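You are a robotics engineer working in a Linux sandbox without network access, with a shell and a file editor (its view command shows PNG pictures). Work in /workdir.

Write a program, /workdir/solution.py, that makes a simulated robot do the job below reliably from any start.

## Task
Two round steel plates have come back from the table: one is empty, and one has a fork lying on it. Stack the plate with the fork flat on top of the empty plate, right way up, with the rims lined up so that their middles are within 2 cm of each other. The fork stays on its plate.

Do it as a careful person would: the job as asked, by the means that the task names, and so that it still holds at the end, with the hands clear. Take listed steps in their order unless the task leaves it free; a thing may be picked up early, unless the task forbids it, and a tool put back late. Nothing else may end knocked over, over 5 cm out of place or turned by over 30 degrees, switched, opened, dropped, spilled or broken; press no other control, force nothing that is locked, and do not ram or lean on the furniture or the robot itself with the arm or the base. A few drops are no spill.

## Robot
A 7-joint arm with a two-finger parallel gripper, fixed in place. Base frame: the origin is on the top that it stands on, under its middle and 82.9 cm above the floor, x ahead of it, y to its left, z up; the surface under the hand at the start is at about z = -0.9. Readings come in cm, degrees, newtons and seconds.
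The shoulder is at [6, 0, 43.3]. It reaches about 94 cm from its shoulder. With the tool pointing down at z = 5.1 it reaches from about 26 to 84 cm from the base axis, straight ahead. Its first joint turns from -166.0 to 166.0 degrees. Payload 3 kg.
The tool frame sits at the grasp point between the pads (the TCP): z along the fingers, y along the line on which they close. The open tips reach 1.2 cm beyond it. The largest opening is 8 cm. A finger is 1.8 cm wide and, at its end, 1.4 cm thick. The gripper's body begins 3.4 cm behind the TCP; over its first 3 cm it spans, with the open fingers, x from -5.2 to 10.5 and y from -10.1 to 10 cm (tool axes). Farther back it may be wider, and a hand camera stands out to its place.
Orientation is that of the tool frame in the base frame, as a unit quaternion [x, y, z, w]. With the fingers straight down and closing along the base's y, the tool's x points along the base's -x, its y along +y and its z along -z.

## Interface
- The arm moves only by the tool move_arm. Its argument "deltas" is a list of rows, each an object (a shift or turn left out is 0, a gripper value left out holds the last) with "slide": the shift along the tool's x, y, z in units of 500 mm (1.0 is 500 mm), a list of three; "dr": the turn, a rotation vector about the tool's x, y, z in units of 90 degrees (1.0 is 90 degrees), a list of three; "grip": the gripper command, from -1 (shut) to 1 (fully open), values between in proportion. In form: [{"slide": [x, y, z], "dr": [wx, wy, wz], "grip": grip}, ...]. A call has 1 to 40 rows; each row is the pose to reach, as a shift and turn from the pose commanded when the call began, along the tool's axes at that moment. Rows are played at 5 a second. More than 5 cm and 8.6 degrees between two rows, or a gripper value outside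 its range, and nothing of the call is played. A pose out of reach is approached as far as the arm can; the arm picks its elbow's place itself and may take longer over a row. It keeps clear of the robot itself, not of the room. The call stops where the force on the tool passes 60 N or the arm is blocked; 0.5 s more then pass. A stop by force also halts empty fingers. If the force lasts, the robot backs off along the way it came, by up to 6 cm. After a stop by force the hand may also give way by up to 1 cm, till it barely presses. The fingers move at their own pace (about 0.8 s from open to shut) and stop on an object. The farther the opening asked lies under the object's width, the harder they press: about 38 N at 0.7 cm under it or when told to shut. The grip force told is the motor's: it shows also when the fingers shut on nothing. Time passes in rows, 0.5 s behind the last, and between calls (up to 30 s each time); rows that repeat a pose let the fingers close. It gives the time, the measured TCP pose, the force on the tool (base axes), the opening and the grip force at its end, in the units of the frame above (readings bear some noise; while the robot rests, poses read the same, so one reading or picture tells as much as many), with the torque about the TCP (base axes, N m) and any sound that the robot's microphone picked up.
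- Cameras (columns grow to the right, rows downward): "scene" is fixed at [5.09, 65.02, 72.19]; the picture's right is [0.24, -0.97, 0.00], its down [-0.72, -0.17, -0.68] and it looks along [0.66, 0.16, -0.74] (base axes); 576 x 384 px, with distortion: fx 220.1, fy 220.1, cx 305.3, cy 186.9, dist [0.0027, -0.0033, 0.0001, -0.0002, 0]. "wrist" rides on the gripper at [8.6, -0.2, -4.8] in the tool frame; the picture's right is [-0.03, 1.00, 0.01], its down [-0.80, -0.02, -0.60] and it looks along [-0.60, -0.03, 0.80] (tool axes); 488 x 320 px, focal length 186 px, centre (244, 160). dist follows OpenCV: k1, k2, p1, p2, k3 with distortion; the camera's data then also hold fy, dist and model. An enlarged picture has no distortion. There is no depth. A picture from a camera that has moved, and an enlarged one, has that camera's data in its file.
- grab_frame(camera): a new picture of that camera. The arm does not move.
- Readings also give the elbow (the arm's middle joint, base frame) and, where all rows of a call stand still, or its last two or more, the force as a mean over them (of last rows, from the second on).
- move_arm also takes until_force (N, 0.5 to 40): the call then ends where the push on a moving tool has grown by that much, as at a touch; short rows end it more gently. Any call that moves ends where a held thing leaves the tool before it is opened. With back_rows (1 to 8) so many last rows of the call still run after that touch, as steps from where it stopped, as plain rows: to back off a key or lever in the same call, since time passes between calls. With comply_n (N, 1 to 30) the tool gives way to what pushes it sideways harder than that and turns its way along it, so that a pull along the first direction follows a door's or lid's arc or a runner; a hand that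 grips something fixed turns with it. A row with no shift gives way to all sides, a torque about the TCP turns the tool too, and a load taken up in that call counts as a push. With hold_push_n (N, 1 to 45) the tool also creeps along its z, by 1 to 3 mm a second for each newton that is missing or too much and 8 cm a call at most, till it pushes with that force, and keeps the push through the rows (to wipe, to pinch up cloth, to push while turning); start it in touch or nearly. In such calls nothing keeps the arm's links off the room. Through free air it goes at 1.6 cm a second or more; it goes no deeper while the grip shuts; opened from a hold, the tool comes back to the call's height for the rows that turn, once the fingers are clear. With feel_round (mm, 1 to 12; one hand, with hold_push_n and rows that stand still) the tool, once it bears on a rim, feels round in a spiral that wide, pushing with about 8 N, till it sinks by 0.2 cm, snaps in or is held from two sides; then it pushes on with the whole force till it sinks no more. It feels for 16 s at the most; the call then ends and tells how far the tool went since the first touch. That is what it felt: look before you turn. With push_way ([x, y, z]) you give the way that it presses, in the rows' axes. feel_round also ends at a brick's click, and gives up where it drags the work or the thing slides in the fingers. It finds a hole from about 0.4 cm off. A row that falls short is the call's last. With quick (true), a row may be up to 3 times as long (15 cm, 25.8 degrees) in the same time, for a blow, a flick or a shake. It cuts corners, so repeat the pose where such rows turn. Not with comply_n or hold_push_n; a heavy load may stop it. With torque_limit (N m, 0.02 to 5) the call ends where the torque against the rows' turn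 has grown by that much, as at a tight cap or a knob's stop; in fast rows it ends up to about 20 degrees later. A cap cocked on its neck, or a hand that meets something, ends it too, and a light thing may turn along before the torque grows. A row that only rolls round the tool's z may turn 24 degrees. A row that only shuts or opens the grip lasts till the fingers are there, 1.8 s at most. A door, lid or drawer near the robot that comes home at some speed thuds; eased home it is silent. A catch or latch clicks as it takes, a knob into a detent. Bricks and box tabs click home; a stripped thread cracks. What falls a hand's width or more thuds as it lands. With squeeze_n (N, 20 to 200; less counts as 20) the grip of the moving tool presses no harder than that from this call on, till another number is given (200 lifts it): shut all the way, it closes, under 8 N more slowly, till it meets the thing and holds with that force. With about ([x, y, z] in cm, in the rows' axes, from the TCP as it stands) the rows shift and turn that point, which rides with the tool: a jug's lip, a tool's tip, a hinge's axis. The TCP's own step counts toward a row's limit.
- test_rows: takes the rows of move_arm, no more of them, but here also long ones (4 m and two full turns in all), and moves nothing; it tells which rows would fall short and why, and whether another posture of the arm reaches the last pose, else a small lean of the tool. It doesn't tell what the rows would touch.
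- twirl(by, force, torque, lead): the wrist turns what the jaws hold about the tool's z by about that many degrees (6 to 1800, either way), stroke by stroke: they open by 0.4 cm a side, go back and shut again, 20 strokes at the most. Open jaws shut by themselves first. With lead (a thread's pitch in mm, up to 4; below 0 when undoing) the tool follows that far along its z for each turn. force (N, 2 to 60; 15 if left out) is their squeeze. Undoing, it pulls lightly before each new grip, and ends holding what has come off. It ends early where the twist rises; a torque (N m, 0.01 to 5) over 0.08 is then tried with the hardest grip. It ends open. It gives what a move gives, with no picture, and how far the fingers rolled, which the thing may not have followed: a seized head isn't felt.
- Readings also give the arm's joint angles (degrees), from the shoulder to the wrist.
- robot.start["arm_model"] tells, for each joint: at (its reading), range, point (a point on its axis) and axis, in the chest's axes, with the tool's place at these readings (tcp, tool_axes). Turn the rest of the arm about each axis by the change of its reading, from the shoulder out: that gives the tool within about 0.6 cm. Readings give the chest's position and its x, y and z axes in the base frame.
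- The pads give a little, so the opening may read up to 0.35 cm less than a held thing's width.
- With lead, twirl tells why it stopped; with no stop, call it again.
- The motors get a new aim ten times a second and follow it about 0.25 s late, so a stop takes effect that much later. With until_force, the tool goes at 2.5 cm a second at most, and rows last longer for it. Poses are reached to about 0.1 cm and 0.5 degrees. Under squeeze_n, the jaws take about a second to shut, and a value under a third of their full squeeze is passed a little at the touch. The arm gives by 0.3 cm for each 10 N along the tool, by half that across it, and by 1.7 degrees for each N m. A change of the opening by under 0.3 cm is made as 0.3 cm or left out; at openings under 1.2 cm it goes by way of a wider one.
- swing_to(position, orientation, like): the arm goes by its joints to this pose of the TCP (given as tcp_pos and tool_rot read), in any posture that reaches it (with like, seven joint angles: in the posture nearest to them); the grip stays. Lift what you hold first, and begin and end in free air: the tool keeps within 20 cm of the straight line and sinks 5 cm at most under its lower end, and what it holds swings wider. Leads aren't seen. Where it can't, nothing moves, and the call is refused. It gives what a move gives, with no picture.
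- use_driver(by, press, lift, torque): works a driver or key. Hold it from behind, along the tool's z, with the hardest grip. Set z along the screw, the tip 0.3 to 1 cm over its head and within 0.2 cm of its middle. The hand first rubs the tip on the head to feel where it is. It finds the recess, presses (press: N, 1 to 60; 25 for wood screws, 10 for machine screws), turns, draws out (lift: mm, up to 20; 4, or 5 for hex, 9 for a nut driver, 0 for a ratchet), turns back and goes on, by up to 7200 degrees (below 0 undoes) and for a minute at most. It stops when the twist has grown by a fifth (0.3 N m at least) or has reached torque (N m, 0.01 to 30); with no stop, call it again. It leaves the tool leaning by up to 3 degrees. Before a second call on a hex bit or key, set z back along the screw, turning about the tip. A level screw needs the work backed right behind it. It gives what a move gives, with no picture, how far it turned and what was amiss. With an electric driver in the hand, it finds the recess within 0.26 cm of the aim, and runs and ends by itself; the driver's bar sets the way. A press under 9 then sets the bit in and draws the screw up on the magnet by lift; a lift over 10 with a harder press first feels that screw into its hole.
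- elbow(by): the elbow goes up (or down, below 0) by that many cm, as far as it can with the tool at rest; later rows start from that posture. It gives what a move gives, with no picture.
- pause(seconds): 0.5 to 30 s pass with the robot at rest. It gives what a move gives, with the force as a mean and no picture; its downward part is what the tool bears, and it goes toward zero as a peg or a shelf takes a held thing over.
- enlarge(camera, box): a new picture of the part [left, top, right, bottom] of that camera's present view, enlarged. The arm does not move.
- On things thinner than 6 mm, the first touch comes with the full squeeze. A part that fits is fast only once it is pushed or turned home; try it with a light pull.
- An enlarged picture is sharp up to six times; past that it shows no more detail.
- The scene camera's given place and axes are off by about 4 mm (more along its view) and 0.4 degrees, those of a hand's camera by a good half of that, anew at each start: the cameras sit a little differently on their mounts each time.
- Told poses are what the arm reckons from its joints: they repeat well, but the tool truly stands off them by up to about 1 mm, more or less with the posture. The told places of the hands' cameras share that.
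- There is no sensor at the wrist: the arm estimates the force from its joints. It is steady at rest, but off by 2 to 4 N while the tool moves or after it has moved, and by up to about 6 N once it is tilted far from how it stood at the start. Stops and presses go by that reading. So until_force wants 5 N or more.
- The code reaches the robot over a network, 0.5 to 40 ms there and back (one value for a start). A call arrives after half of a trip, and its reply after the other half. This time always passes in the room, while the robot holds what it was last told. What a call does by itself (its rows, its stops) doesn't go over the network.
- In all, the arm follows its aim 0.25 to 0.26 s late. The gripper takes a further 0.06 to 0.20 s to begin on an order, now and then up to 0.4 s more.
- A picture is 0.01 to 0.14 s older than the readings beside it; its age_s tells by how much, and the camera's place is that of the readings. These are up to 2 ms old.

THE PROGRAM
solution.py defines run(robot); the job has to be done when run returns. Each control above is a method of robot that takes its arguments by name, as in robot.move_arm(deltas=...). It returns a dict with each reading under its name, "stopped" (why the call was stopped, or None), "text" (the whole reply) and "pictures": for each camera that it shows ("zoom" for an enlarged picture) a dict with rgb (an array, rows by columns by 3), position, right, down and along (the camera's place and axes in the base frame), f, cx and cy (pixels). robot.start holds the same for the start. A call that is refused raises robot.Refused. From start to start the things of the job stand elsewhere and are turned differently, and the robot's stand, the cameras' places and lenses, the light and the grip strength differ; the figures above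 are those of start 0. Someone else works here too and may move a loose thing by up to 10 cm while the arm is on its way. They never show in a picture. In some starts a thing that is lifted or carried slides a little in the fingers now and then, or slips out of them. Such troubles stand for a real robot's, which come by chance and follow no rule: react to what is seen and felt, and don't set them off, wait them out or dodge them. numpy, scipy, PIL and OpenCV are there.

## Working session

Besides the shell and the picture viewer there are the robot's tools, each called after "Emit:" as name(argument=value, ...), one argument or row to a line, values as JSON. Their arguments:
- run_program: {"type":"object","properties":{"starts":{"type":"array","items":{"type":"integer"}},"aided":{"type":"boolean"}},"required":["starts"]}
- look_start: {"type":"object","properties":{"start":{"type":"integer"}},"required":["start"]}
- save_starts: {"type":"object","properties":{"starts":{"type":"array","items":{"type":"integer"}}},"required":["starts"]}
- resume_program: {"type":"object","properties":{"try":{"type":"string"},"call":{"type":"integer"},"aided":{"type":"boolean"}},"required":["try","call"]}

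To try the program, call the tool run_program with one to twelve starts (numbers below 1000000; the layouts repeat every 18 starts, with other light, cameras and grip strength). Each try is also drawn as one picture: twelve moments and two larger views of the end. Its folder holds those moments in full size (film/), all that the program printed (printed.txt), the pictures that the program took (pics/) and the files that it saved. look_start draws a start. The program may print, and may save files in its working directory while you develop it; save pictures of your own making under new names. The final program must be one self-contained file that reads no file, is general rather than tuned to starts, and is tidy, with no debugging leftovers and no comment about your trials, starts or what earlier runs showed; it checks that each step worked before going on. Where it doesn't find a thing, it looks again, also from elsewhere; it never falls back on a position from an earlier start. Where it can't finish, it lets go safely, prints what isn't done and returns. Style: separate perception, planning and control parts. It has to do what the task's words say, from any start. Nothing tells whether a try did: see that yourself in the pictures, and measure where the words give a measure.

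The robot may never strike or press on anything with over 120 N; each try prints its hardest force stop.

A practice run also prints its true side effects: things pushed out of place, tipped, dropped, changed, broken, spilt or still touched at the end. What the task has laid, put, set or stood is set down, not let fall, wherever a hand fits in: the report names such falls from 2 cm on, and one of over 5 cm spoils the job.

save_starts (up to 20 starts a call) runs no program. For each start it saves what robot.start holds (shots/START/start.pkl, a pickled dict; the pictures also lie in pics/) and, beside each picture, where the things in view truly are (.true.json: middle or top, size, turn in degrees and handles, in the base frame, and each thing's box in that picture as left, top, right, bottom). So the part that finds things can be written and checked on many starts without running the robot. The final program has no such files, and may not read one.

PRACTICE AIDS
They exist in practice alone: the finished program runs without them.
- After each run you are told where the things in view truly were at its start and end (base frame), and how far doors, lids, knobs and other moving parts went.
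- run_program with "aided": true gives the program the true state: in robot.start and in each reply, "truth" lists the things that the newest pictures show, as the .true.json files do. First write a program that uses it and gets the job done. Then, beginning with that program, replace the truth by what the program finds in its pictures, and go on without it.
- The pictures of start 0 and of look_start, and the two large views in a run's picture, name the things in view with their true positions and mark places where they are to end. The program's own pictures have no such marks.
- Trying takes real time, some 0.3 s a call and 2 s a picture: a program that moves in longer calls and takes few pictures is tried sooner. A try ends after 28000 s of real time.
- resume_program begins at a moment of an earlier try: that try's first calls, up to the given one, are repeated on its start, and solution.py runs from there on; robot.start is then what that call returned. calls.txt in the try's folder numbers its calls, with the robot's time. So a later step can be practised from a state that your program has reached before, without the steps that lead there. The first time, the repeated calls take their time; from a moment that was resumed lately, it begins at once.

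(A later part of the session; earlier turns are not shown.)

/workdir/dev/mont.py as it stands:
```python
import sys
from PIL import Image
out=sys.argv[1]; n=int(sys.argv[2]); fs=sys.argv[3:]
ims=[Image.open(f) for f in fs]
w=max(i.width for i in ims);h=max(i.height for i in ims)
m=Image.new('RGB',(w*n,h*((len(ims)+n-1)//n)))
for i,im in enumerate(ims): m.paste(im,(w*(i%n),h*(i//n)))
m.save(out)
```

Emit:
run_program(
  starts=[0,1,2,3,4,5],
  aided=true,
)

```text
start 0: the program ran to its end; ended at 36 s after 44 calls; force stops 0; side effects: none; picture: runs/005_start0/film.png
truly, at the start (base frame, cm): steel plate middle [33.2, 36.9, 0.3], turned -131.0 degrees; steel plate middle [72.2, 51.2, 0.3], turned -63.0 degrees; fork middle [33.2, 36.9, 0.6], turned -131.0 degrees; tea strainer middle [43.4, 24.2, 1.5], turned -131.0 degrees; steel tumbler middle [31.3, 14.3, 3.7], turned -121.0 degrees; small steel bowl middle [55.5, 36.0, 1.1], turned -117.0 degrees; tea pan middle [53.7, 14.7, 4.0], turned -134.0 degrees; steel tumbler middle [30.5, -0.3, 3.7], turned -119.0 degrees; rice cooker heat dial middle [68.8, 18.1, 4.3], turned to 210.0 degrees (shut 210.0, open 0.0); top left drawer unit drawer middle [55.5, 44.0, -13.8], slid to 0.0 (shut 0.0, open 47.5)
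truly, at the end (base frame, cm): steel plate middle [72.2, 50.3, 2.0], turned -76.0 degrees; steel plate middle [72.1, 51.2, 0.3], turned -63.0 degrees; fork middle [71.9, 52.2, 2.0], turned -75.0 degrees; small steel bowl middle [55.5, 36.0, 1.1], turned -117.0 degrees; top left drawer unit drawer middle [55.5, 44.0, -13.8], slid to 0.0 (shut 0.0, open 47.5); sponge middle [71.0, 80.1, 0.7]; blender speed dial middle [88.2, 38.3, 7.6], turned to 0.0 degrees (shut 0.0, open 120.0); tea strainer middle [43.4, 24.2, 1.5], turned -131.0 degrees; tea pan middle [53.7, 14.7, 4.0], turned -134.0 degrees; dish cloth middle [89.3, 73.4, -0.8], its own corners [[88.4, 90.0, -0.8], [73.2, 73.1, -0.7], [90.1, 57.7, -0.8], [105.3, 74.5, -0.8]], 100% lying open; kitchen spray bottle trigger middle [100.0, 58.3, 17.1], turned to -0.0 degrees (shut 0.0, open 20.0); blender jug middle [93.6, 30.4, 24.4], turned -131.0 degrees
truly, parts that move: rice cooker heat dial turns from 210 (shut) to 0 (open) degrees: 210 at the start, 210 to 210 on the way, 210 at the end; top left drawer unit drawer slides from 0 (shut) to 475 (open) mm: 0 at the start, 0 to 0 on the way, 0 at the end; blender speed dial turns from 0 (shut) to 120 (open) degrees: 0 at the start, 0 to 0 on the way, 0 at the end; kitchen spray bottle trigger turns from 0 (shut) to 20 (open) degrees: -0 at the start, -0 to -0 on the way, -0 at the end; second left drawer unit drawer slides from 0 (shut) to 475 (open) mm: 0 at the start, 0 to 0 on the way, 0 at the end; top sink unit drawer slides from 0 (shut) to 475 (open) mm: 0 at the start, 0 to 0 on the way, 0 at the end
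2.2, 51.2, 0.3] -63.0 0 [-0.9, 1.6] ; fork [72.2, 51.3, 4.0] -76.0 1 [2.9, 5.2]
       plate [72.2, 51.4, 3.8] -76.0 1 [2.4, 5.2] ; plate [72.2, 51.2, 0.3] -63.0 0 [-0.9, 1.6] ; fork [72.2, 51.3, 4.0] -76.0 1 [2.9, 5.2]
OFFSET 0.8 90 azp 167.7775602636308
go [60.28 52.88  4.54] | t 29.9 [60.3, 52.89, 4.51] F [-1.7, -0.2, -2.7] T [-0.02, 0.12, -0.03] op 0.27 37.6 J [41.9, 69.3, 5.7, 69.1, -38.7, 36.1, -3.7] None
       plate [72.0, 50.4, 3.6] -77.0 1 [2.2, 5.0] ; plate [72.2, 51.2, 0.3] -63.0 0 [-0.9, 1.6] ; fork [72.0, 50.3, 3.8] -77.0 1 [2.7, 5.0]
go [60.3  52.89  1.51] | t 32.2 [60.32, 52.86, 3.24] F [-1.9, 0.1, -0.5] T [-0.23, -0.03, 0.19] op 0.27 37.9 J [42.5, 71.3, 5.1, 67.3, -38.9, 36.1, -3.4] stopped in row 9: the force on the tool changed by as much as was asked; the commanded pose now lies on the row's line, as far along as the tool got
       plate [72.1, 50.4, 2.5] -76.0 0 [1.1, 3.9] ; plate [72.2, 51.2, 0.3] -63.0 0 [-0.9, 1.6] ; fork [72.1, 50.3, 2.8] -76.0 0 [1.6, 3.9]
       plate [72.1, 50.4, 2.5] -76.0 0 [1.1, 3.9] ; plate [72.2, 51.2, 0.3] -63.0 0 [-0.9, 1.6] ; fork [72.1, 50.3, 2.8] -76.0 0 [1.6, 3.9]
grip | t 33.2 [60.3, 52.89, 3.25] F [-0.1, -0.2, -1.1] T [-0.11, -0.02, 0.15] op 1.36 0.0 J [42.0, 71.3, 5.6, 67.2, -38.5, 36.1, -4.1] None
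       plate [72.2, 50.3, 2.0] -76.0 7 [-1.1, 5.2] ; plate [72.1, 51.2, 0.3] -63.0 0 [-0.9, 1.6] ; fork [71.9, 52.2, 2.0] -75.0 7 [-0.3, 4.4]
go [58.96 53.18  7.01] | t 34.9 [58.93, 53.22, 6.96] F [-2.0, -1.5, 1.6] T [0.1, -0.29, 0.08] op 1.36 0.3 J [42.8, 64.5, 5.7, 74.1, -38.9, 36.7, -2.5] None
       plate [72.2, 50.3, 2.0] -76.0 7 [-1.1, 5.2] ; plate [72.1, 51.2, 0.3] -63.0 0 [-0.9, 1.6] ; fork [71.9, 52.2, 2.0] -75.0 7 [-0.3, 4.4]
       plate [72.2, 50.3, 2.0] -76.0 7 [-1.1, 5.2] ; plate [72.1, 51.2, 0.3] -63.0 0 [-0.9, 1.6] ; fork [71.9, 52.2, 2.0] -75.0 7 [-0.3, 4.4]
go [56.   53.86 18.96] | t 36.4 [55.88, 53.73, 18.89] F [-1.1, -0.9, 0.3] T [0.01, 0.01, -0.02] op 1.36 0.1 J [42.7, 47.0, 8.4, 87.4, -37.1, 41.6, -2.7] None
       plate [72.2, 50.3, 2.0] -76.0 7 [-1.1, 5.2] ; plate [72.1, 51.2, 0.3] -63.0 0 [-0.9, 1.6] ; fork [71.9, 52.2, 2.0] -75.0 7 [-0.3, 4.4]
       plate [72.2, 50.3, 2.0] -76.0 7 [-1.1, 5.2] ; plate [72.1, 51.2, 0.3] -63.0 0 [-0.9, 1.6] ; fork [71.9, 52.2, 2.0] -75.0 7 [-0.3, 4.4]
       plate [72.2, 50.3, 2.0] -76.0 7 [-1.1, 5.2] ; plate [72.1, 51.2, 0.3] -63.0 0 [-0.9, 1.6] ; fork [71.9, 52.2, 2.0] -75.0 7 [-0.3, 4.4]
RESULT off 0.8 90 [ 0.1 -0.9  1.7] 7 12.714285714285715

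start 1: the program ran to its end; ended at 37 s after 44 calls; force stops 0; side effects: none; picture: runs/005_start1/film.png
truly, at the start (base frame, cm): steel plate middle [31.4, 33.1, 1.0], turned -134.0 degrees; steel plate middle [73.7, 43.8, 1.0], turned 48.0 degrees; small steel bowl middle [56.0, 31.9, 1.8], turned -96.0 degrees; fork middle [31.4, 33.1, 1.2], turned -134.0 degrees; tea strainer middle [42.7, 20.7, 2.2], turned -127.0 degrees; tea pan middle [48.7, 8.9, 4.7], turned -149.0 degrees; steel tumbler middle [31.2, 5.7, 4.3], turned -122.0 degrees; top left drawer unit drawer middle [54.0, 39.0, -13.2], slid to 0.0 (shut 0.0, open 47.5); rice cooker heat dial middle [66.0, 12.5, 4.9], turned to 210.0 degrees (shut 210.0, open 0.0); rice cooker lid middle [74.0, 4.9, 17.5], turned -134.0 degrees; steel tumbler middle [25.5, -2.8, 4.3], turned -134.0 degrees
truly, at the end (base frame, cm): steel plate middle [73.7, 43.7, 2.5], turned -78.0 degrees; steel plate middle [73.9, 44.0, 1.0], turned 48.0 degrees; small steel bowl middle [56.0, 31.9, 1.8], turned -96.0 degrees; fork middle [73.9, 43.8, 2.7], turned -77.0 degrees; sponge middle [67.4, 71.7, 1.4]; top left drawer unit drawer middle [54.0, 39.0, -13.2], slid to 0.0 (shut 0.0, open 47.5); blender speed dial middle [86.4, 31.7, 8.2], turned to 0.0 degrees (shut 0.0, open 120.0); tea strainer middle [42.7, 20.7, 2.2], turned -127.0 degrees; tea pan middle [48.7, 8.9, 4.7], turned -149.0 degrees; blender middle [93.1, 25.3, 7.2], turned -134.0 degrees; dish cloth middle [89.3, 66.7, -0.2], its own corners [[89.2, 83.3, -0.2], [73.1, 67.2, -0.1], [89.3, 50.9, -0.2], [105.3, 67.0, -0.1]], 100% lying open
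truly, parts that move: top left drawer unit drawer slides from 0 (shut) to 475 (open) mm: 0 at the start, 0 to 0 on the way, 0 at the end; rice cooker heat dial turns from 210 (shut) to 0 (open) degrees: 210 at the start, 210 to 210 on the way, 210 at the end; blender speed dial turns from 0 (shut) to 120 (open) degrees: 0 at the start, 0 to 0 on the way, 0 at the end; blender drive turns from 0 (shut) to 180 (open) degrees: -0 at the start, -0 to -0 on the way, -0 at the end; second left drawer unit drawer slides from 0 (shut) to 475 (open) mm: 0 at the start, 0 to 0 on the way, 0 at the end
] ; plate [73.7, 43.8, 1.0] 48.0 0 [-0.3, 2.2] ; fork [73.9, 43.9, 4.7] -77.0 7 [3.0, 6.4]
       plate [73.7, 43.8, 4.5] -78.0 7 [1.3, 7.8] ; plate [73.7, 43.8, 1.0] 48.0 0 [-0.3, 2.2] ; fork [73.9, 43.9, 4.7] -77.0 7 [3.0, 6.4]
OFFSET 0.0 90 azp 171.23943672541097
go [61.39 44.67  7.08] | t 29.5 [61.37, 44.65, 7.03] F [-1.2, 0.0, -2.7] T [-0.01, 0.23, 0.08] op 0.39 38.8 J [33.5, 57.6, 6.6, 88.4, -46.8, 27.2, -4.5] None
       plate [73.6, 43.8, 4.3] -77.0 7 [0.9, 7.7] ; plate [73.7, 43.8, 1.0] 48.0 0 [-0.3, 2.2] ; fork [73.9, 44.0, 4.5] -77.0 7 [2.7, 6.3]
go [61.37 44.65  4.03] | t 32.9 [61.36, 44.65, 4.67] F [-2.9, -1.5, -1.3] T [0.1, 0.09, -0.02] op 0.36 39.1 J [34.2, 60.9, 5.6, 86.0, -47.0, 26.3, -3.3] stopped in row 15: the force on the tool changed by as much as was asked; the commanded pose now lies on the row's line, as far along as the tool got
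       plate [73.7, 43.7, 2.5] -78.0 5 [-0.3, 5.3] ; plate [73.9, 44.0, 1.0] 48.0 0 [-0.3, 2.2] ; fork [73.9, 43.8, 2.7] -77.0 5 [1.0, 4.5]
       plate [73.7, 43.7, 2.5] -78.0 5 [-0.3, 5.3] ; plate [73.9, 44.0, 1.0] 48.0 0 [-0.3, 2.2] ; fork [73.9, 43.8, 2.7] -77.0 5 [1.0, 4.5]
grip | t 33.9 [61.36, 44.67, 4.68] F [-1.9, -0.6, -0.5] T [0.11, -0.11, 0.16] op 1.36 0.0 J [34.2, 60.9, 5.6, 86.0, -47.0, 26.3, -3.3] None
       plate [73.7, 43.7, 2.5] -78.0 5 [-0.2, 5.2] ; plate [73.9, 44.0, 1.0] 48.0 0 [-0.3, 2.2] ; fork [73.9, 43.8, 2.7] -77.0 5 [1.0, 4.4]
go [60.01 44.88  8.44] | t 35.6 [60.08, 44.89, 8.37] F [-1.5, 0.1, -0.1] T [-0.06, -0.16, 0.0] op 1.36 0.0 J [34.3, 54.7, 6.4, 91.7, -46.7, 27.3, -2.8] None
       plate [73.7, 43.7, 2.5] -78.0 5 [-0.2, 5.2] ; plate [73.9, 44.0, 1.0] 48.0 0 [-0.3, 2.2] ; fork [73.9, 43.8, 2.7] -77.0 5 [1.0, 4.4]
       plate [73.7, 43.7, 2.5] -78.0 5 [-0.2, 5.2] ; plate [73.9, 44.0, 1.0] 48.0 0 [-0.3, 2.2] ; fork [73.9, 43.8, 2.7] -77.0 5 [1.0, 4.4]
go [57.11 45.35 20.37] | t 37.1 [57.18, 45.34, 20.35] F [-0.5, 0.9, -0.6] T [-0.09, 0.03, 0.17] op 1.36 0.1 J [32.5, 37.5, 11.4, 103.1, -42.0, 33.8, -6.0] None
       plate [73.7, 43.7, 2.5] -78.0 5 [-0.2, 5.2] ; plate [73.9, 44.0, 1.0] 48.0 0 [-0.3, 2.2] ; fork [73.9, 43.8, 2.7] -77.0 5 [1.0, 4.4]
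       plate [73.7, 43.7, 2.5] -78.0 5 [-0.2, 5.2] ; plate [73.9, 44.0, 1.0] 48.0 0 [-0.3, 2.2] ; fork [73.9, 43.8, 2.7] -77.0 5 [1.0, 4.4]
       plate [73.7, 43.7, 2.5] -78.0 5 [-0.2, 5.2] ; plate [73.9, 44.0, 1.0] 48.0 0 [-0.3, 2.2] ; fork [73.9, 43.8, 2.7] -77.0 5 [1.0, 4.4]
RESULT off 0.0 90 [-0.2 -0.3  1.5] 5 2.5714285714285765

start 2: the program ran to its end; ended at 35 s after 44 calls; force stops 0; side effects: none; picture: runs/005_start2/film.png
truly, at the start (base frame, cm): steel plate middle [34.0, 30.8, 0.6], turned -138.0 degrees; steel plate middle [72.2, 44.0, 0.6], turned 28.0 degrees; small steel bowl middle [56.3, 32.1, 1.3], turned 170.0 degrees; fork middle [34.0, 30.8, 0.8], turned -138.0 degrees; tea strainer middle [45.2, 18.6, 1.7], turned -135.0 degrees; tea pan middle [47.5, 5.0, 4.2], turned -148.0 degrees; steel tumbler middle [31.4, 3.9, 3.9], turned -125.0 degrees; rice cooker heat dial middle [67.0, 7.6, 4.5], turned to 210.0 degrees (shut 210.0, open 0.0); top left drawer unit drawer middle [57.1, 35.0, -13.6], slid to 0.0 (shut 0.0, open 47.5)
truly, at the end (base frame, cm): steel plate middle [72.2, 44.0, 2.2], turned -99.0 degrees; steel plate middle [72.2, 44.0, 0.6], turned 28.0 degrees; fork middle [72.1, 44.0, 2.5], turned -98.0 degrees; sponge middle [70.9, 66.4, 0.9]; small steel bowl middle [56.5, 32.0, 1.3], turned 170.0 degrees; top left drawer unit drawer middle [57.1, 35.0, -13.6], slid to 0.0 (shut 0.0, open 47.5); dish cloth middle [94.4, 59.8, -0.6], its own corners [[95.6, 76.4, -0.6], [78.3, 61.6, -0.5], [93.1, 44.1, -0.6], [110.4, 58.9, -0.5]], 100% lying open; blender speed dial middle [88.8, 25.2, 7.8], turned to 0.0 degrees (shut 0.0, open 120.0); tea strainer middle [45.2, 18.6, 1.7], turned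 -135.0 degrees; dish brush middle [88.4, 85.6, 1.3], turned -134.0 degrees
truly, parts that move: rice cooker heat dial turns from 210 (shut) to 0 (open) degrees: 210 at the start, 210 to 210 on the way, 210 at the end; top left drawer unit drawer slides from 0 (shut) to 475 (open) mm: 0 at the start, 0 to 0 on the way, 0 at the end; blender speed dial turns from 0 (shut) to 120 (open) degrees: 0 at the start, 0 to 0 on the way, 0 at the end; second left drawer unit drawer slides from 0 (shut) to 475 (open) mm: 0 at the start, 0 to 0 on the way, 0 at the end; top sink unit drawer slides from 0 (shut) to 475 (open) mm: 0 at the start, 0 to 0 on the way, 0 at the end
0 [2.8, 5.5] ; plate [72.2, 44.0, 0.6] 28.0 0 [-0.7, 1.8] ; fork [72.3, 44.1, 4.4] -98.0 0 [3.3, 5.6]
       plate [72.3, 44.1, 4.2] -98.0 0 [2.9, 5.5] ; plate [72.2, 44.0, 0.6] 28.0 0 [-0.7, 1.8] ; fork [72.3, 44.1, 4.4] -98.0 0 [3.3, 5.6]
OFFSET 0.0 270 azp 146.19969963847467
go [62.32 50.87  4.67] | t 28.2 [62.32, 50.81, 4.66] F [0.1, 1.4, -2.7] T [0.03, 0.27, 0.05] op 0.25 60.8 J [41.3, 72.4, 6.1, 61.3, -35.8, 47.1, 11.4] None
       plate [72.2, 44.0, 3.9] -98.0 0 [2.6, 5.2] ; plate [72.2, 44.0, 0.6] 28.0 0 [-0.7, 1.8] ; fork [72.2, 44.0, 4.2] -98.0 0 [3.1, 5.3]
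go [62.32 50.81  1.66] | t 30.8 [62.34, 50.96, 3.13] F [-1.8, -0.2, -2.3] T [0.23, 0.29, 0.06] op 0.25 61.0 J [41.7, 75.4, 6.0, 57.8, -35.3, 47.8, 11.3] stopped in row 10: the force on the tool changed by as much as was asked; the commanded pose now lies on the row's line, as far along as the tool got
       plate [72.2, 44.0, 2.4] -98.0 0 [1.1, 3.7] ; plate [72.2, 44.0, 0.6] 28.0 0 [-0.7, 1.8] ; fork [72.1, 44.0, 2.6] -98.0 0 [1.5, 3.7]
       plate [72.2, 44.0, 2.4] -98.0 0 [1.1, 3.7] ; plate [72.2, 44.0, 0.6] 28.0 0 [-0.7, 1.8] ; fork [72.1, 44.0, 2.6] -98.0 0 [1.5, 3.7]
grip | t 31.7 [62.42, 50.92, 3.14] F [-1.6, 0.8, -0.3] T [-0.08, -0.08, 0.02] op 1.37 0.1 J [41.4, 75.4, 6.2, 57.8, -35.1, 47.7, 11.0] None
       plate [72.2, 44.0, 2.2] -99.0 1 [0.7, 3.8] ; plate [72.2, 44.0, 0.6] 28.0 0 [-0.7, 1.8] ; fork [72.1, 44.0, 2.5] -98.0 1 [1.2, 3.7]
go [61.28 51.68  6.9 ] | t 33.4 [61.27, 51.67, 6.9] F [-0.2, -0.1, -0.8] T [-0.12, 0.07, 0.05] op 1.37 0.0 J [42.2, 68.9, 6.3, 64.2, -35.4, 48.6, 12.5] None
       plate [72.2, 44.0, 2.2] -99.0 1 [0.7, 3.8] ; plate [72.2, 44.0, 0.6] 28.0 0 [-0.7, 1.8] ; fork [72.1, 44.0, 2.5] -98.0 1 [1.2, 3.7]
       plate [72.2, 44.0, 2.2] -99.0 1 [0.7, 3.8] ; plate [72.2, 44.0, 0.6] 28.0 0 [-0.7, 1.8] ; fork [72.1, 44.0, 2.5] -98.0 1 [1.2, 3.7]
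go [58.78 53.34 18.9 ] | t 35.0 [58.73, 53.29, 18.93] F [-1.5, 1.2, -1.6] T [-0.13, -0.06, -0.03] op 1.37 0.0 J [42.7, 53.0, 8.7, 75.0, -33.4, 54.1, 11.6] None
       plate [72.2, 44.0, 2.2] -99.0 1 [0.7, 3.8] ; plate [72.2, 44.0, 0.6] 28.0 0 [-0.7, 1.8] ; fork [72.1, 44.0, 2.5] -98.0 1 [1.2, 3.7]
       plate [72.2, 44.0, 2.2] -99.0 1 [0.7, 3.8] ; plate [72.2, 44.0, 0.6] 28.0 0 [-0.7, 1.8] ; fork [72.1, 44.0, 2.5] -98.0 1 [1.2, 3.7]
       plate [72.2, 44.0, 2.2] -99.0 1 [0.7, 3.8] ; plate [72.2, 44.0, 0.6] 28.0 0 [-0.7, 1.8] ; fork [72.1, 44.0, 2.5] -98.0 1 [1.2, 3.7]
RESULT off 0.0 270 [0.  0.  1.6] 1 1.5714285714285765

start 3: the program ran to its end; ended at 35 s after 44 calls; force stops 0; side effects: none; picture: runs/005_start3/film.png
truly, at the start (base frame, cm): steel plate middle [38.5, 36.2, 0.8], turned -137.0 degrees; steel plate middle [71.6, 47.0, 0.8], turned -42.0 degrees; rice tin lid middle [60.4, -6.7, 9.1], turned -171.0 degrees; steel tumbler middle [35.6, 8.4, 4.2], turned -137.0 degrees; tea pan middle [52.3, 10.6, 4.5], turned -144.0 degrees; rice tin middle [60.4, -6.7, 4.6], turned -171.0 degrees; steel tumbler middle [31.3, -1.1, 4.2], turned -117.0 degrees; lump of jaggery middle [47.1, -8.4, 1.3], turned -151.0 degrees; lump of jaggery middle [43.4, -7.8, 1.3], turned -139.0 degrees; tea strainer middle [47.2, 22.5, 1.8], turned -137.0 degrees; jaggery bowl middle [45.0, -10.0, 1.3], turned -165.0 degrees; lump of jaggery middle [42.8, -11.5, 1.4], turned -152.0 degrees; lump of jaggery middle [46.7, -12.1, 1.1], turned -153.0 degrees; rice cooker lid middle [79.2, 5.4, 17.3], turned -137.0 degrees; rice cooker heat dial middle [71.8, 13.5, 4.8], turned to 210.0 degrees (shut 210.0, open 0.0); red gas valve middle [54.2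, -29.4, 19.4], turned to 0.0 degrees (shut 90.0, open 0.0)
truly, at the end (base frame, cm): steel plate middle [71.7, 47.0, 2.5], turned -89.0 degrees; steel plate middle [71.7, 47.0, 0.8], turned -42.0 degrees; fork middle [71.7, 47.0, 2.7], turned -89.0 degrees; small steel bowl middle [61.0, 29.4, 1.6], turned -153.0 degrees; top left drawer unit drawer middle [61.5, 40.7, -13.3], slid to 0.0 (shut 0.0, open 47.5); sponge middle [75.1, 75.0, 1.2]; tea strainer middle [47.2, 22.5, 1.8], turned -137.0 degrees; tea pan middle [52.3, 10.6, 4.5], turned -144.0 degrees; blender speed dial middle [93.3, 31.4, 8.0], turned to 0.0 degrees (shut 0.0, open 120.0)
truly, parts that move: rice cooker heat dial turns from 210 (shut) to 0 (open) degrees: 210 at the start, 210 to 210 on the way, 210 at the end; red gas valve turns from 90 (shut) to 0 (open) degrees: 0 at the start, 0 to 0 on the way, 0 at the end; blender speed dial turns from 0 (shut) to 120 (open) degrees: 0 at the start, 0 to 0 on the way, 0 at the end; top left drawer unit drawer slides from 0 (shut) to 475 (open) mm: 0 at the start, 0 to 0 on the way, 0 at the end; second left drawer unit drawer slides from 0 (shut) to 475 (open) mm: 0 at the start, 0 to 0 on the way, 0 at the end
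 5.8] ; plate [71.6, 47.0, 0.8] -42.0 0 [-0.4, 2.1] ; fork [71.6, 47.0, 4.5] -89.0 1 [3.3, 5.7]
       plate [71.6, 47.1, 4.3] -89.0 1 [2.7, 5.8] ; plate [71.6, 47.0, 0.8] -42.0 0 [-0.4, 2.1] ; fork [71.6, 47.0, 4.5] -89.0 1 [3.3, 5.7]
OFFSET 0.0 90 azp 166.62399017289934
go [59.66 49.65  5.05] | t 28.3 [59.67, 49.65, 4.93] F [-1.4, 0.9, -3.8] T [0.01, 0.23, 0.14] op 0.48 46.3 J [30.4, 66.0, 18.0, 77.5, -57.0, 38.1, 6.0] None
       plate [71.7, 47.0, 3.9] -89.0 1 [2.3, 5.5] ; plate [71.6, 47.0, 0.8] -42.0 0 [-0.4, 2.1] ; fork [71.7, 46.9, 4.2] -89.0 1 [3.0, 5.4]
go [59.67 49.65  1.93] | t 31.0 [59.63, 49.65, 3.39] F [-1.0, -0.4, -1.5] T [0.04, 0.23, 0.07] op 0.45 45.7 J [31.2, 68.1, 17.2, 75.6, -57.3, 37.8, 6.1] stopped in row 11: the force on the tool changed by as much as was asked; the commanded pose now lies on the row's line, as far along as the tool got
       plate [71.6, 47.0, 2.5] -89.0 1 [1.1, 3.9] ; plate [71.7, 47.0, 0.8] -42.0 0 [-0.4, 2.1] ; fork [71.6, 47.0, 2.7] -89.0 1 [1.6, 3.9]
       plate [71.6, 47.0, 2.5] -89.0 1 [1.1, 3.9] ; plate [71.7, 47.0, 0.8] -42.0 0 [-0.4, 2.1] ; fork [71.6, 47.0, 2.7] -89.0 1 [1.6, 3.9]
grip | t 31.9 [59.71, 49.73, 3.38] F [-2.0, 0.3, 0.4] T [-0.06, -0.19, 0.05] op 1.46 0.1 J [31.2, 68.2, 17.3, 75.3, -57.2, 37.9, 6.0] None
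       plate [71.7, 47.0, 2.5] -89.0 1 [1.0, 4.0] ; plate [71.7, 47.0, 0.8] -42.0 0 [-0.4, 2.1] ; fork [71.7, 47.0, 2.7] -89.0 1 [1.6, 3.9]
go [58.38 50.05  7.14] | t 33.6 [58.34, 49.94, 7.1] F [-0.5, 0.8, 0.3] T [-0.04, -0.13, -0.12] op 1.46 0.1 J [30.8, 61.8, 18.2, 81.8, -56.6, 38.6, 7.2] None
       plate [71.7, 47.0, 2.5] -89.0 1 [1.0, 4.0] ; plate [71.7, 47.0, 0.8] -42.0 0 [-0.4, 2.1] ; fork [71.7, 47.0, 2.7] -89.0 1 [1.6, 3.9]
       plate [71.7, 47.0, 2.5] -89.0 1 [1.0, 4.0] ; plate [71.7, 47.0, 0.8] -42.0 0 [-0.4, 2.1] ; fork [71.7, 47.0, 2.7] -89.0 1 [1.6, 3.9]
go [55.42 50.63 19.1 ] | t 35.3 [55.44, 50.66, 19.18] F [-0.5, 1.7, 2.0] T [-0.15, -0.05, -0.11] op 1.46 0.1 J [28.7, 45.3, 23.1, 93.5, -51.1, 44.2, 5.2] None
       plate [71.7, 47.0, 2.5] -89.0 1 [1.0, 4.0] ; plate [71.7, 47.0, 0.8] -42.0 0 [-0.4, 2.1] ; fork [71.7, 47.0, 2.7] -89.0 1 [1.6, 3.9]
       plate [71.7, 47.0, 2.5] -89.0 1 [1.0, 4.0] ; plate [71.7, 47.0, 0.8] -42.0 0 [-0.4, 2.1] ; fork [71.7, 47.0, 2.7] -89.0 1 [1.6, 3.9]
       plate [71.7, 47.0, 2.5] -89.0 1 [1.0, 4.0] ; plate [71.7, 47.0, 0.8] -42.0 0 [-0.4, 2.1] ; fork [71.7, 47.0, 2.7] -89.0 1 [1.6, 3.9]
RESULT off 0.0 90 [0.  0.  1.7] 1 4.428571428571431

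start 4: the program ran to its end; ended at 39 s after 44 calls; force stops 0; side effects: none; picture: runs/005_start4/film.png
truly, at the start (base frame, cm): steel plate middle [31.6, 23.3, 0.9], turned -138.0 degrees; steel plate middle [68.6, 35.2, 0.9], turned 135.0 degrees; fork middle [31.6, 23.3, 1.1], turned -138.0 degrees; small steel bowl middle [55.1, 17.4, 1.6], turned -95.0 degrees; tea strainer middle [40.1, 9.4, 1.8], turned -138.0 degrees; top left drawer unit drawer middle [54.6, 27.4, -13.3], slid to 0.0 (shut 0.0, open 47.5)
truly, at the end (base frame, cm): steel plate middle [35.0, 26.0, 0.9], turned -150.0 degrees; steel plate middle [68.6, 35.2, 0.9], turned 135.0 degrees; sponge middle [69.4, 62.5, 1.2]; dish cloth middle [92.0, 52.3, -0.3], its own corners [[93.2, 68.8, -0.3], [75.9, 54.1, -0.2], [90.7, 36.6, -0.3], [108.0, 51.3, -0.3]], 100% lying open; dish brush middle [86.0, 78.0, 1.6], turned -134.0 degrees; blender speed dial middle [86.4, 17.7, 8.1], turned to 0.0 degrees (shut 0.0, open 120.0); kitchen spray bottle middle [103.2, 29.5, 10.8], turned 169.0 degrees; small steel bowl middle [55.1, 17.4, 1.6], turned -95.0 degrees
truly, parts that move: top left drawer unit drawer slides from 0 (shut) to 475 (open) mm: 0 at the start, 0 to 0 on the way, 0 at the end; blender speed dial turns from 0 (shut) to 120 (open) degrees: 0 at the start, 0 to 0 on the way, 0 at the end; rice cooker heat dial turns from 210 (shut) to 0 (open) degrees: 210 at the start, 210 to 210 on the way, 210 at the end; second left drawer unit drawer slides from 0 (shut) to 475 (open) mm: 0 at the start, 0 to 0 on the way, 0 at the end; top sink unit drawer slides from 0 (shut) to 475 (open) mm: 0 at the start, 0 to 0 on the way, 0 at the end
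[-0.4, 2.1] ; plate [68.6, 35.2, 0.9] 135.0 0 [-0.4, 2.1] ; fork [35.5, 25.8, 1.1] -148.0 0 [0.0, 2.2]
       plate [35.0, 26.0, 0.9] -150.0 0 [-0.4, 2.1] ; plate [68.6, 35.2, 0.9] 135.0 0 [-0.4, 2.1] ; fork [35.5, 25.8, 1.1] -148.0 0 [0.0, 2.2]
       plate [35.0, 26.0, 0.9] -150.0 0 [-0.4, 2.1] ; plate [68.6, 35.2, 0.9] 135.0 0 [-0.4, 2.1] ; fork [35.5, 25.8, 1.1] -148.0 0 [0.0, 2.2]
go [91.71 53.22 15.73] | t 30.8 [73.55, 48.19, 14.03] F [-0.1, -0.6, -0.5] T [-0.08, -0.08, 0.06] op 0.0 36.8 J [37.7, 83.3, 4.0, 27.9, -24.8, 61.7, -15.8] None
       plate [35.0, 26.0, 0.9] -150.0 0 [-0.4, 2.1] ; plate [68.6, 35.2, 0.9] 135.0 0 [-0.4, 2.1]
       plate [35.0, 26.0, 0.9] -150.0 0 [-0.4, 2.1] ; plate [68.6, 35.2, 0.9] 135.0 0 [-0.4, 2.1]
OFFSET 0.0 0 azp 154.39085571139546
go [107.14  57.48  17.19] | t 31.7 [73.61, 48.15, 13.99] F [0.3, -0.4, 0.6] T [-0.13, 0.15, 0.13] op 0.0 36.4 J [38.1, 85.2, 3.1, 24.7, -23.7, 62.8, -16.6] None
       plate [35.0, 26.0, 0.9] -150.0 0 [-0.4, 2.1] ; plate [68.6, 35.2, 0.9] 135.0 0 [-0.4, 2.1]
go [73.61 48.15 10.99] | t 34.5 [73.41, 48.05, 12.16] F [-1.0, -0.3, 0.3] T [-0.11, -0.01, 0.18] op 0.0 36.4 J [42.3, 86.3, -12.6, 26.1, -7.0, 59.8, -18.9] None
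       plate [35.0, 26.0, 0.9] -150.0 0 [-0.4, 2.1] ; plate [68.6, 35.2, 0.9] 135.0 0 [-0.4, 2.1]
       plate [35.0, 26.0, 0.9] -150.0 0 [-0.4, 2.1] ; plate [68.6, 35.2, 0.9] 135.0 0 [-0.4, 2.1]
grip | t 35.4 [73.41, 48.05, 12.16] F [-1.0, -0.4, 0.2] T [-0.11, -0.02, 0.18] op 1.4 0.1 J [42.3, 86.3, -12.5, 26.1, -7.0, 59.8, -18.9] None
       plate [35.0, 26.0, 0.9] -150.0 0 [-0.4, 2.1] ; plate [68.6, 35.2, 0.9] 135.0 0 [-0.4, 2.1]
go [72.18 48.64 15.92] | t 37.2 [72.14, 48.67, 16.0] F [-0.1, 1.1, 0.4] T [-0.16, 0.22, -0.03] op 1.4 0.1 J [48.8, 73.2, -19.8, 46.6, 0.3, 54.0, -20.6] None
       plate [35.0, 26.0, 0.9] -150.0 0 [-0.4, 2.1] ; plate [68.6, 35.2, 0.9] 135.0 0 [-0.4, 2.1]
       plate [35.0, 26.0, 0.9] -150.0 0 [-0.4, 2.1] ; plate [68.6, 35.2, 0.9] 135.0 0 [-0.4, 2.1]
go [69.43 49.97 28.  ] | t 38.8 [69.49, 49.92, 27.91] F [0.0, 0.5, 0.3] T [-0.18, 0.14, 0.11] op 1.4 0.0 J [53.2, 57.2, -20.3, 58.4, -1.8, 58.6, -20.6] None
       plate [35.0, 26.0, 0.9] -150.0 0 [-0.4, 2.1] ; plate [68.6, 35.2, 0.9] 135.0 0 [-0.4, 2.1]
       plate [35.0, 26.0, 0.9] -150.0 0 [-0.4, 2.1] ; plate [68.6, 35.2, 0.9] 135.0 0 [-0.4, 2.1]
       plate [35.0, 26.0, 0.9] -150.0 0 [-0.4, 2.1] ; plate [68.6, 35.2, 0.9] 135.0 0 [-0.4, 2.1]
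RESULT off 0.0 0 [-33.6  -9.2   0. ] 0 23.571428571428584

start 5: the program ran to its end; ended at 34 s after 44 calls; force stops 0; side effects: none; picture: runs/005_start5/film.png
truly, at the start (base frame, cm): steel plate middle [30.8, 30.3, 0.5], turned -135.0 degrees; steel plate middle [68.2, 38.2, 0.5], turned 140.0 degrees; tea pan middle [50.0, 4.2, 4.1], turned -127.0 degrees; tea strainer middle [39.9, 16.8, 1.5], turned -135.0 degrees; small steel bowl middle [52.0, 26.0, 1.2], turned -135.0 degrees; rice cooker heat dial middle [64.8, 8.8, 4.4], turned to 210.0 degrees (shut 210.0, open 0.0); rice cooker lid middle [72.6, 1.0, 17.0], turned -135.0 degrees; steel tumbler middle [30.7, 3.2, 3.8], turned -147.0 degrees; rice cooker middle [72.6, 1.0, 6.8], turned -135.0 degrees; fork middle [30.8, 30.3, 0.7], turned -135.0 degrees; rice tin lid middle [47.8, -15.9, 8.7], turned -175.0 degrees; rice tin middle [47.8, -15.9, 4.2], turned -175.0 degrees; steel tumbler middle [24.7, -7.2, 3.8], turned -130.0 degrees; lump of jaggery middle [34.9, -14.3, 0.8], turned -121.0 degrees; rice cooker plug middle [73.6, -19.2, 20.2], turned -135.0 degrees; lump of jaggery middle [36.3, -17.8, 0.7], turned -123.0 degrees
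truly, at the end (base frame, cm): steel plate middle [68.1, 37.4, 2.1], turned -84.0 degrees; steel plate middle [68.2, 37.9, 0.5], turned 140.0 degrees; fork middle [68.7, 39.3, 2.1], turned -76.0 degrees; small steel bowl middle [52.0, 26.0, 1.2], turned -135.0 degrees; top left drawer unit drawer middle [53.5, 35.6, -13.7], slid to 0.0 (shut 0.0, open 47.5); sponge middle [68.8, 70.7, 0.8]; tea strainer middle [39.9, 16.8, 1.5], turned -135.0 degrees; blender speed dial middle [85.7, 27.5, 7.7], turned to 0.0 degrees (shut 0.0, open 120.0); tea pan middle [50.0, 4.2, 4.1], turned -127.0 degrees
truly, parts that move: rice cooker heat dial turns from 210 (shut) to 0 (open) degrees: 210 at the start, 210 to 210 on the way, 210 at the end; blender speed dial turns from 0 (shut) to 120 (open) degrees: 0 at the start, 0 to 0 on the way, 0 at the end; kitchen spray bottle trigger turns from 0 (shut) to 20 (open) degrees: -0 at the start, -0 to -0 on the way, -0 at the end; blender drive turns from 0 (shut) to 180 (open) degrees: -0 at the start, -0 to -0 on the way, -0 at the end; top left drawer unit drawer slides from 0 (shut) to 475 (open) mm: 0 at the start, 0 to 0 on the way, 0 at the end; second left drawer unit drawer slides from 0 (shut) to 475 (open) mm: 0 at the start, 0 to 0 on the way, 0 at the end
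late [68.2, 38.2, 0.5] 140.0 0 [-0.8, 1.7] ; fork [68.5, 38.5, 4.2] -80.0 3 [2.6, 5.9]
       plate [68.2, 38.2, 4.0] -84.0 3 [1.9, 6.1] ; plate [68.2, 38.2, 0.5] 140.0 0 [-0.8, 1.7] ; fork [68.5, 38.5, 4.2] -80.0 3 [2.6, 5.9]
OFFSET 0.8 90 azp 158.74085514633205
go [57.12 42.99  5.09] | t 27.5 [57.14, 42.91, 5.09] F [1.0, 2.2, -0.4] T [-0.06, 0.61, -0.15] op 0.26 46.6 J [35.2, 55.5, 6.0, 95.0, -50.9, 28.8, 14.4] None
       plate [68.0, 37.5, 3.8] -84.0 3 [1.8, 5.7] ; plate [68.2, 38.2, 0.5] 140.0 0 [-0.8, 1.7] ; fork [68.2, 37.8, 4.0] -80.0 3 [2.4, 5.6]
go [57.14 42.91  2.09] | t 29.4 [57.13, 42.94, 4.14] F [-0.7, 0.9, 0.7] T [-0.26, -0.04, -0.11] op 0.26 47.0 J [36.1, 56.9, 5.4, 93.7, -51.3, 29.2, 14.9] stopped in row 7: the force on the tool changed by as much as was asked; the commanded pose now lies on the row's line, as far along as the tool got
       plate [68.1, 37.3, 2.5] -85.0 1 [1.1, 4.0] ; plate [68.1, 37.9, 0.5] 140.0 0 [-0.8, 1.7] ; fork [68.3, 37.6, 2.8] -80.0 1 [1.5, 4.0]
       plate [68.1, 37.3, 2.5] -85.0 1 [1.1, 4.0] ; plate [68.1, 37.9, 0.5] 140.0 0 [-0.8, 1.7] ; fork [68.3, 37.6, 2.8] -80.0 1 [1.5, 4.0]
grip | t 30.4 [57.18, 42.93, 4.1] F [-2.2, 0.5, 2.7] T [-0.16, -0.09, -0.04] op 1.35 0.1 J [35.4, 57.0, 5.9, 93.7, -50.7, 28.9, 14.4] None
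       plate [68.1, 37.4, 2.1] -84.0 6 [-0.9, 5.0] ; plate [68.2, 37.9, 0.5] 140.0 0 [-0.8, 1.7] ; fork [68.7, 39.3, 2.1] -76.0 6 [0.1, 4.1]
go [55.91 43.43  7.86] | t 32.1 [55.88, 43.49, 7.81] F [1.7, 1.2, 1.1] T [-0.11, 0.26, -0.13] op 1.35 0.1 J [36.0, 51.1, 6.6, 98.6, -50.4, 30.1, 15.2] None
       plate [68.1, 37.4, 2.1] -84.0 6 [-0.9, 5.0] ; plate [68.2, 37.9, 0.5] 140.0 0 [-0.8, 1.7] ; fork [68.7, 39.3, 2.1] -76.0 6 [0.1, 4.1]
       plate [68.1, 37.4, 2.1] -84.0 6 [-0.9, 5.0] ; plate [68.2, 37.9, 0.5] 140.0 0 [-0.8, 1.7] ; fork [68.7, 39.3, 2.1] -76.0 6 [0.1, 4.1]
go [53.08 44.58 19.81] | t 33.7 [53.06, 44.5, 19.86] F [-0.4, 0.8, 2.4] T [-0.14, 0.15, -0.15] op 1.35 0.0 J [34.3, 34.3, 12.1, 108.4, -44.1, 37.4, 10.6] None
       plate [68.1, 37.4, 2.1] -84.0 6 [-0.9, 5.0] ; plate [68.2, 37.9, 0.5] 140.0 0 [-0.8, 1.7] ; fork [68.7, 39.3, 2.1] -76.0 6 [0.1, 4.1]
       plate [68.1, 37.4, 2.1] -84.0 6 [-0.9, 5.0] ; plate [68.2, 37.9, 0.5] 140.0 0 [-0.8, 1.7] ; fork [68.7, 39.3, 2.1] -76.0 6 [0.1, 4.1]
       plate [68.1, 37.4, 2.1] -84.0 6 [-0.9, 5.0] ; plate [68.2, 37.9, 0.5] 140.0 0 [-0.8, 1.7] ; fork [68.7, 39.3, 2.1] -76.0 6 [0.1, 4.1]
RESULT off 0.8 90 [-0.1 -0.5  1.6] 6 7.428571428571438
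```

```bash
cd /workdir; for s in 1 4 5; do echo "=== $s"; sed 's/ J \[.*\]//; s/stopped in row.*/STOP/; s/ T \[[^]]*\]//' runs/005_start$s/printed.txt | uniq | sed -n '17,40p' | cut -c1-170; done; grep -h TOUCH runs/005*/printed.txt
```

```text
=== 1
       plate [31.4, 33.1, 1.0] -134.0 0 [-0.3, 2.2] ; plate [73.7, 43.8, 1.0] 48.0 0 [-0.3, 2.2] ; fork [31.4, 33.1, 1.2] -134.0 0 [0.1, 2.3]
go [24.1  44.05  4.55] | t 12.9 [24.13, 44.06, 4.52] F [-0.9, -1.0, 1.0] op 2.44 0.0 None
       plate [31.4, 33.1, 1.0] -134.0 0 [-0.3, 2.2] ; plate [73.7, 43.8, 1.0] 48.0 0 [-0.3, 2.2] ; fork [31.4, 33.1, 1.2] -134.0 0 [0.1, 2.3]
go [24.9  42.85  0.6 ] | t 15.9 [24.62, 43.18, 1.69] F [-0.5, -1.8, 2.0] op 2.44 0.1 STOP
       plate [31.4, 33.1, 1.0] -134.0 0 [-0.3, 2.2] ; plate [73.7, 43.8, 1.0] 48.0 0 [-0.3, 2.2] ; fork [31.4, 33.1, 1.2] -134.0 0 [0.1, 2.3]
TOUCH dep 0.5312544100011629
go [24.67 43.19  1.73] | t 16.6 [24.69, 43.2, 1.73] F [-1.0, -1.2, 1.0] op 2.46 0.1 None
       plate [31.4, 33.1, 1.0] -134.0 0 [-0.3, 2.2] ; plate [73.7, 43.8, 1.0] 48.0 0 [-0.3, 2.2] ; fork [31.4, 33.1, 1.2] -134.0 0 [0.1, 2.3]
grip | t 17.6 [24.71, 43.19, 1.73] F [-0.4, -1.5, 0.8] op 0.46 38.9 None
       plate [31.4, 33.1, 1.0] -134.0 0 [-0.3, 2.2] ; plate [73.7, 43.8, 1.0] 48.0 0 [-0.3, 2.2] ; fork [31.4, 33.1, 1.2] -134.0 0 [0.1, 2.3]
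go [24.67 43.19  3.73] | t 19.1 [24.68, 43.21, 3.7] F [-0.1, -1.2, -2.4] op 0.46 38.7 None
       plate [31.5, 33.2, 2.8] -133.0 1 [1.2, 4.3] ; plate [73.7, 43.8, 1.0] 48.0 0 [-0.3, 2.2] ; fork [31.5, 33.2, 3.0] -133.0 1 [1.8, 4.1]
go [30.14 49.06  3.7 ] | t 21.2 [30.15, 49.03, 3.64] F [-0.7, -1.3, -1.6] op 0.46 38.9 None
       plate [36.9, 38.9, 2.7] -133.0 1 [1.3, 4.2] ; plate [73.7, 43.8, 1.0] 48.0 0 [-0.3, 2.2] ; fork [36.9, 38.9, 3.0] -133.0 1 [1.8, 4.1]
go [30.15 49.03  6.64] | t 22.6 [30.14, 49.0, 6.71] F [-1.5, -1.2, -2.3] op 0.46 39.4 None
       plate [36.9, 38.9, 5.8] -133.0 1 [4.3, 7.2] ; plate [73.7, 43.8, 1.0] 48.0 0 [-0.3, 2.2] ; fork [36.9, 38.9, 6.0] -133.0 1 [4.9, 7.1]
every row is in reach ['stopped', 'text', 'every row is in reach', 'truth', 'pictures']
go [61.68 45.59  7.42] | t 27.8 [61.71, 45.69, 7.43] F [-1.4, 0.5, -2.9] op 0.4 39.5 None
       plate [74.0, 44.8, 4.7] -78.0 7 [1.2, 8.1] ; plate [73.7, 43.8, 1.0] 48.0 0 [-0.3, 2.2] ; fork [74.2, 44.9, 4.9] -77.0 7 [3.0, 6.7]
go [61.41 44.67  7.25] | t 28.7 [61.38, 44.67, 7.26] F [-1.2, 0.2, -2.5] op 0.39 38.9 None
       plate [73.7, 43.8, 4.5] -78.0 7 [1.3, 7.8] ; plate [73.7, 43.8, 1.0] 48.0 0 [-0.3, 2.2] ; fork [73.9, 43.9, 4.7] -77.0 7 [3.0, 6.4]
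OFFSET 0.0 90 azp 171.23943672541097
go [61.39 44.67  7.08] | t 29.5 [61.37, 44.65, 7.03] F [-1.2, 0.0, -2.7] op 0.39 38.8 None
       plate [73.6, 43.8, 4.3] -77.0 7 [0.9, 7.7] ; plate [73.7, 43.8, 1.0] 48.0 0 [-0.3, 2.2] ; fork [73.9, 44.0, 4.5] -77.0 7 [2.7, 6.3]
=== 4
       plate [31.6, 23.3, 0.9] -138.0 0 [-0.4, 2.1] ; plate [68.6, 35.2, 0.9] 135.0 0 [-0.4, 2.1] ; fork [31.6, 23.3, 1.1] -138.0 0 [0.0, 2.2]
go [30.29 36.39  4.45] | t 13.8 [30.29, 36.35, 4.47] F [0.9, -0.2, -0.7] op 2.36 0.0 None
       plate [31.6, 23.3, 0.9] -138.0 0 [-0.4, 2.1] ; plate [68.6, 35.2, 0.9] 135.0 0 [-0.4, 2.1] ; fork [31.6, 23.3, 1.1] -138.0 0 [0.0, 2.2]
go [30.44 34.96  0.5 ] | t 16.8 [30.41, 35.37, 1.68] F [1.1, 0.6, 0.1] op 2.36 0.1 STOP
       plate [31.6, 23.3, 0.9] -138.0 0 [-0.4, 2.1] ; plate [68.6, 35.2, 0.9] 135.0 0 [-0.4, 2.1] ; fork [31.6, 23.3, 1.1] -138.0 0 [0.0, 2.2]
TOUCH dep 0.4533237334632501
go [30.39 35.37  1.63] | t 17.5 [30.42, 35.38, 1.68] F [1.3, -0.2, 3.5] op 2.34 0.1 None
       plate [31.6, 23.3, 0.9] -138.0 0 [-0.4, 2.1] ; plate [68.6, 35.2, 0.9] 135.0 0 [-0.4, 2.1] ; fork [31.6, 23.3, 1.1] -138.0 0 [0.0, 2.2]
grip | t 18.6 [30.42, 35.36, 1.54] F [0.1, -1.3, -0.9] op 0.31 53.1 None
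       plate [29.8, 23.3, 0.9] -148.0 0 [-0.4, 2.1] ; plate [68.6, 35.2, 0.9] 135.0 0 [-0.4, 2.1] ; fork [30.2, 23.1, 1.1] -146.0 0 [0.0, 2.2]
go [30.39 35.37  3.63] | t 20.1 [30.4, 35.41, 3.68] F [-0.4, -1.0, -4.5] op 0.31 52.8 None
       plate [29.8, 23.3, 2.8] -148.0 1 [1.3, 4.3] ; plate [68.6, 35.2, 0.9] 135.0 0 [-0.4, 2.1] ; fork [30.2, 23.1, 3.1] -146.0 1 [1.9, 4.2]
go [37.18 39.65  3.68] | t 22.2 [37.13, 39.57, 3.63] F [-0.7, -0.9, -1.3] op 0.0 36.2 STOP
       plate [35.0, 26.0, 0.9] -150.0 0 [-0.4, 2.1] ; plate [68.6, 35.2, 0.9] 135.0 0 [-0.4, 2.1] ; fork [35.5, 25.8, 1.1] -148.0 0 [0.0, 2.2]
go [37.13 39.57  6.63] | t 23.4 [37.1, 39.55, 6.64] F [-0.4, -0.9, -1.6] op 0.0 36.1 None
       plate [35.0, 26.0, 0.9] -150.0 0 [-0.4, 2.1] ; plate [68.6, 35.2, 0.9] 135.0 0 [-0.4, 2.1] ; fork [35.5, 25.8, 1.1] -148.0 0 [0.0, 2.2]
every row is in reach ['stopped', 'text', 'every row is in reach', 'truth', 'pictures']
go [58.09 44.   12.14] | t 26.9 [58.08, 44.04, 12.25] F [-0.4, 0.2, 0.1] op 0.0 36.1 None
       plate [35.0, 26.0, 0.9] -150.0 0 [-0.4, 2.1] ; plate [68.6, 35.2, 0.9] 135.0 0 [-0.4, 2.1] ; fork [35.5, 25.8, 1.1] -148.0 0 [0.0, 2.2]
go [91.71 53.22 15.73] | t 30.8 [73.55, 48.19, 14.03] F [-0.1, -0.6, -0.5] op 0.0 36.8 None
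       plate [35.0, 26.0, 0.9] -150.0 0 [-0.4, 2.1] ; plate [68.6, 35.2, 0.9] 135.0 0 [-0.4, 2.1]
OFFSET 0.0 0 azp 154.39085571139546
go [107.14  57.48  17.19] | t 31.7 [73.61, 48.15, 13.99] F [0.3, -0.4, 0.6] op 0.0 36.4 None
       plate [35.0, 26.0, 0.9] -150.0 0 [-0.4, 2.1] ; plate [68.6, 35.2, 0.9] 135.0 0 [-0.4, 2.1]
=== 5
       plate [30.8, 30.3, 0.5] -135.0 0 [-0.8, 1.7] ; plate [68.2, 38.2, 0.5] 140.0 0 [-0.8, 1.7] ; fork [30.8, 30.3, 0.7] -135.0 0 [-0.4, 1.8]
go [28.   43.15  4.05] | t 12.5 [27.91, 43.12, 4.05] F [0.7, 2.0, 3.3] op 2.37 0.0 None
       plate [30.8, 30.3, 0.5] -135.0 0 [-0.8, 1.7] ; plate [68.2, 38.2, 0.5] 140.0 0 [-0.8, 1.7] ; fork [30.8, 30.3, 0.7] -135.0 0 [-0.4, 1.8]
go [28.31 41.75  0.1 ] | t 15.4 [28.24, 42.26, 1.28] F [0.6, 2.0, 0.9] op 2.37 0.1 STOP
       plate [30.8, 30.3, 0.5] -135.0 0 [-0.8, 1.7] ; plate [68.2, 38.2, 0.5] 140.0 0 [-0.8, 1.7] ; fork [30.8, 30.3, 0.7] -135.0 0 [-0.4, 1.8]
TOUCH dep 0.41832870552819384
go [28.22 42.15  1.23] | t 16.1 [28.23, 42.06, 1.29] F [0.8, 2.1, 4.5] op 2.34 0.0 None
       plate [30.8, 30.3, 0.5] -135.0 0 [-0.8, 1.7] ; plate [68.2, 38.2, 0.5] 140.0 0 [-0.8, 1.7] ; fork [30.8, 30.3, 0.7] -135.0 0 [-0.4, 1.8]
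grip | t 17.2 [28.24, 42.08, 1.21] F [0.2, 2.9, 1.8] op 0.26 46.6 None
       plate [29.4, 30.0, 0.5] -142.0 0 [-0.8, 1.7] ; plate [68.2, 38.2, 0.5] 140.0 0 [-0.8, 1.7] ; fork [30.0, 30.1, 0.7] -138.0 0 [-0.4, 1.8]
go [28.22 42.15  3.23] | t 18.8 [28.14, 42.17, 3.27] F [-2.1, 2.2, -3.7] op 0.26 47.1 None
       plate [29.4, 30.2, 2.5] -142.0 0 [1.2, 3.8] ; plate [68.2, 38.2, 0.5] 140.0 0 [-0.8, 1.7] ; fork [30.0, 30.2, 2.7] -138.0 0 [1.6, 3.8]
go [34.44 47.1   3.27] | t 20.9 [34.51, 47.08, 3.26] F [1.2, 2.3, -1.0] op 0.26 46.9 None
       plate [35.6, 35.1, 2.5] -142.0 0 [1.1, 3.9] ; plate [68.2, 38.2, 0.5] 140.0 0 [-0.8, 1.7] ; fork [36.3, 35.1, 2.7] -138.0 0 [1.6, 3.9]
go [34.51 47.08  6.26] | t 22.0 [34.51, 47.03, 6.3] F [0.8, 1.2, -1.2] op 0.26 46.9 None
       plate [35.6, 35.0, 5.5] -142.0 0 [4.1, 6.8] ; plate [68.2, 38.2, 0.5] 140.0 0 [-0.8, 1.7] ; fork [36.3, 35.1, 5.7] -138.0 0 [4.6, 6.8]
every row is in reach ['stopped', 'text', 'every row is in reach', 'truth', 'pictures']
go [57.56 43.91  6.83] | t 25.8 [57.5, 44.09, 6.81] F [0.0, 1.7, -1.1] op 0.26 47.2 None
       plate [68.3, 38.5, 5.5] -85.0 3 [3.4, 7.5] ; plate [68.2, 38.2, 0.5] 140.0 0 [-0.8, 1.7] ; fork [68.6, 38.9, 5.7] -80.0 3 [4.1, 7.3]
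       plate [68.3, 38.5, 5.5] -85.0 3 [3.5, 7.5] ; plate [68.2, 38.2, 0.5] 140.0 0 [-0.8, 1.7] ; fork [68.6, 38.8, 5.7] -80.0 3 [4.1, 7.3]
go [57.37 43.75  5.25] | t 26.7 [57.38, 43.68, 5.24] F [-1.1, 0.5, -0.6] op 0.26 46.9 None
       plate [68.2, 38.2, 4.0] -84.0 3 [1.9, 6.1] ; plate [68.2, 38.2, 0.5] 140.0 0 [-0.8, 1.7] ; fork [68.5, 38.5, 4.2] -80.0 3 [2.6, 5.9]
OFFSET 0.8 90 azp 158.74085514633205
go [57.12 42.99  5.09] | t 27.5 [57.14, 42.91, 5.09] F [1.0, 2.2, -0.4] op 0.26 46.6 None
TOUCH dep 0.4812278548314378
TOUCH dep 0.5312544100011629
TOUCH dep 0.42505262123818754
TOUCH dep 0.5677519123051421
TOUCH dep 0.4533237334632501
TOUCH dep 0.41832870552819384
```

```bash
cd /workdir; python3 dev/mont.py m0.png 4 $(ls runs/005_start1/pics/*wrist.png | tail -n +2); python3 dev/mont.py m1.png 3 $(for s in 0 1 2 3 4 5; do ls runs/005_start$s/pics/*scene.png | sed -n '4p;5p'; done)
```

```text
(no output)
```

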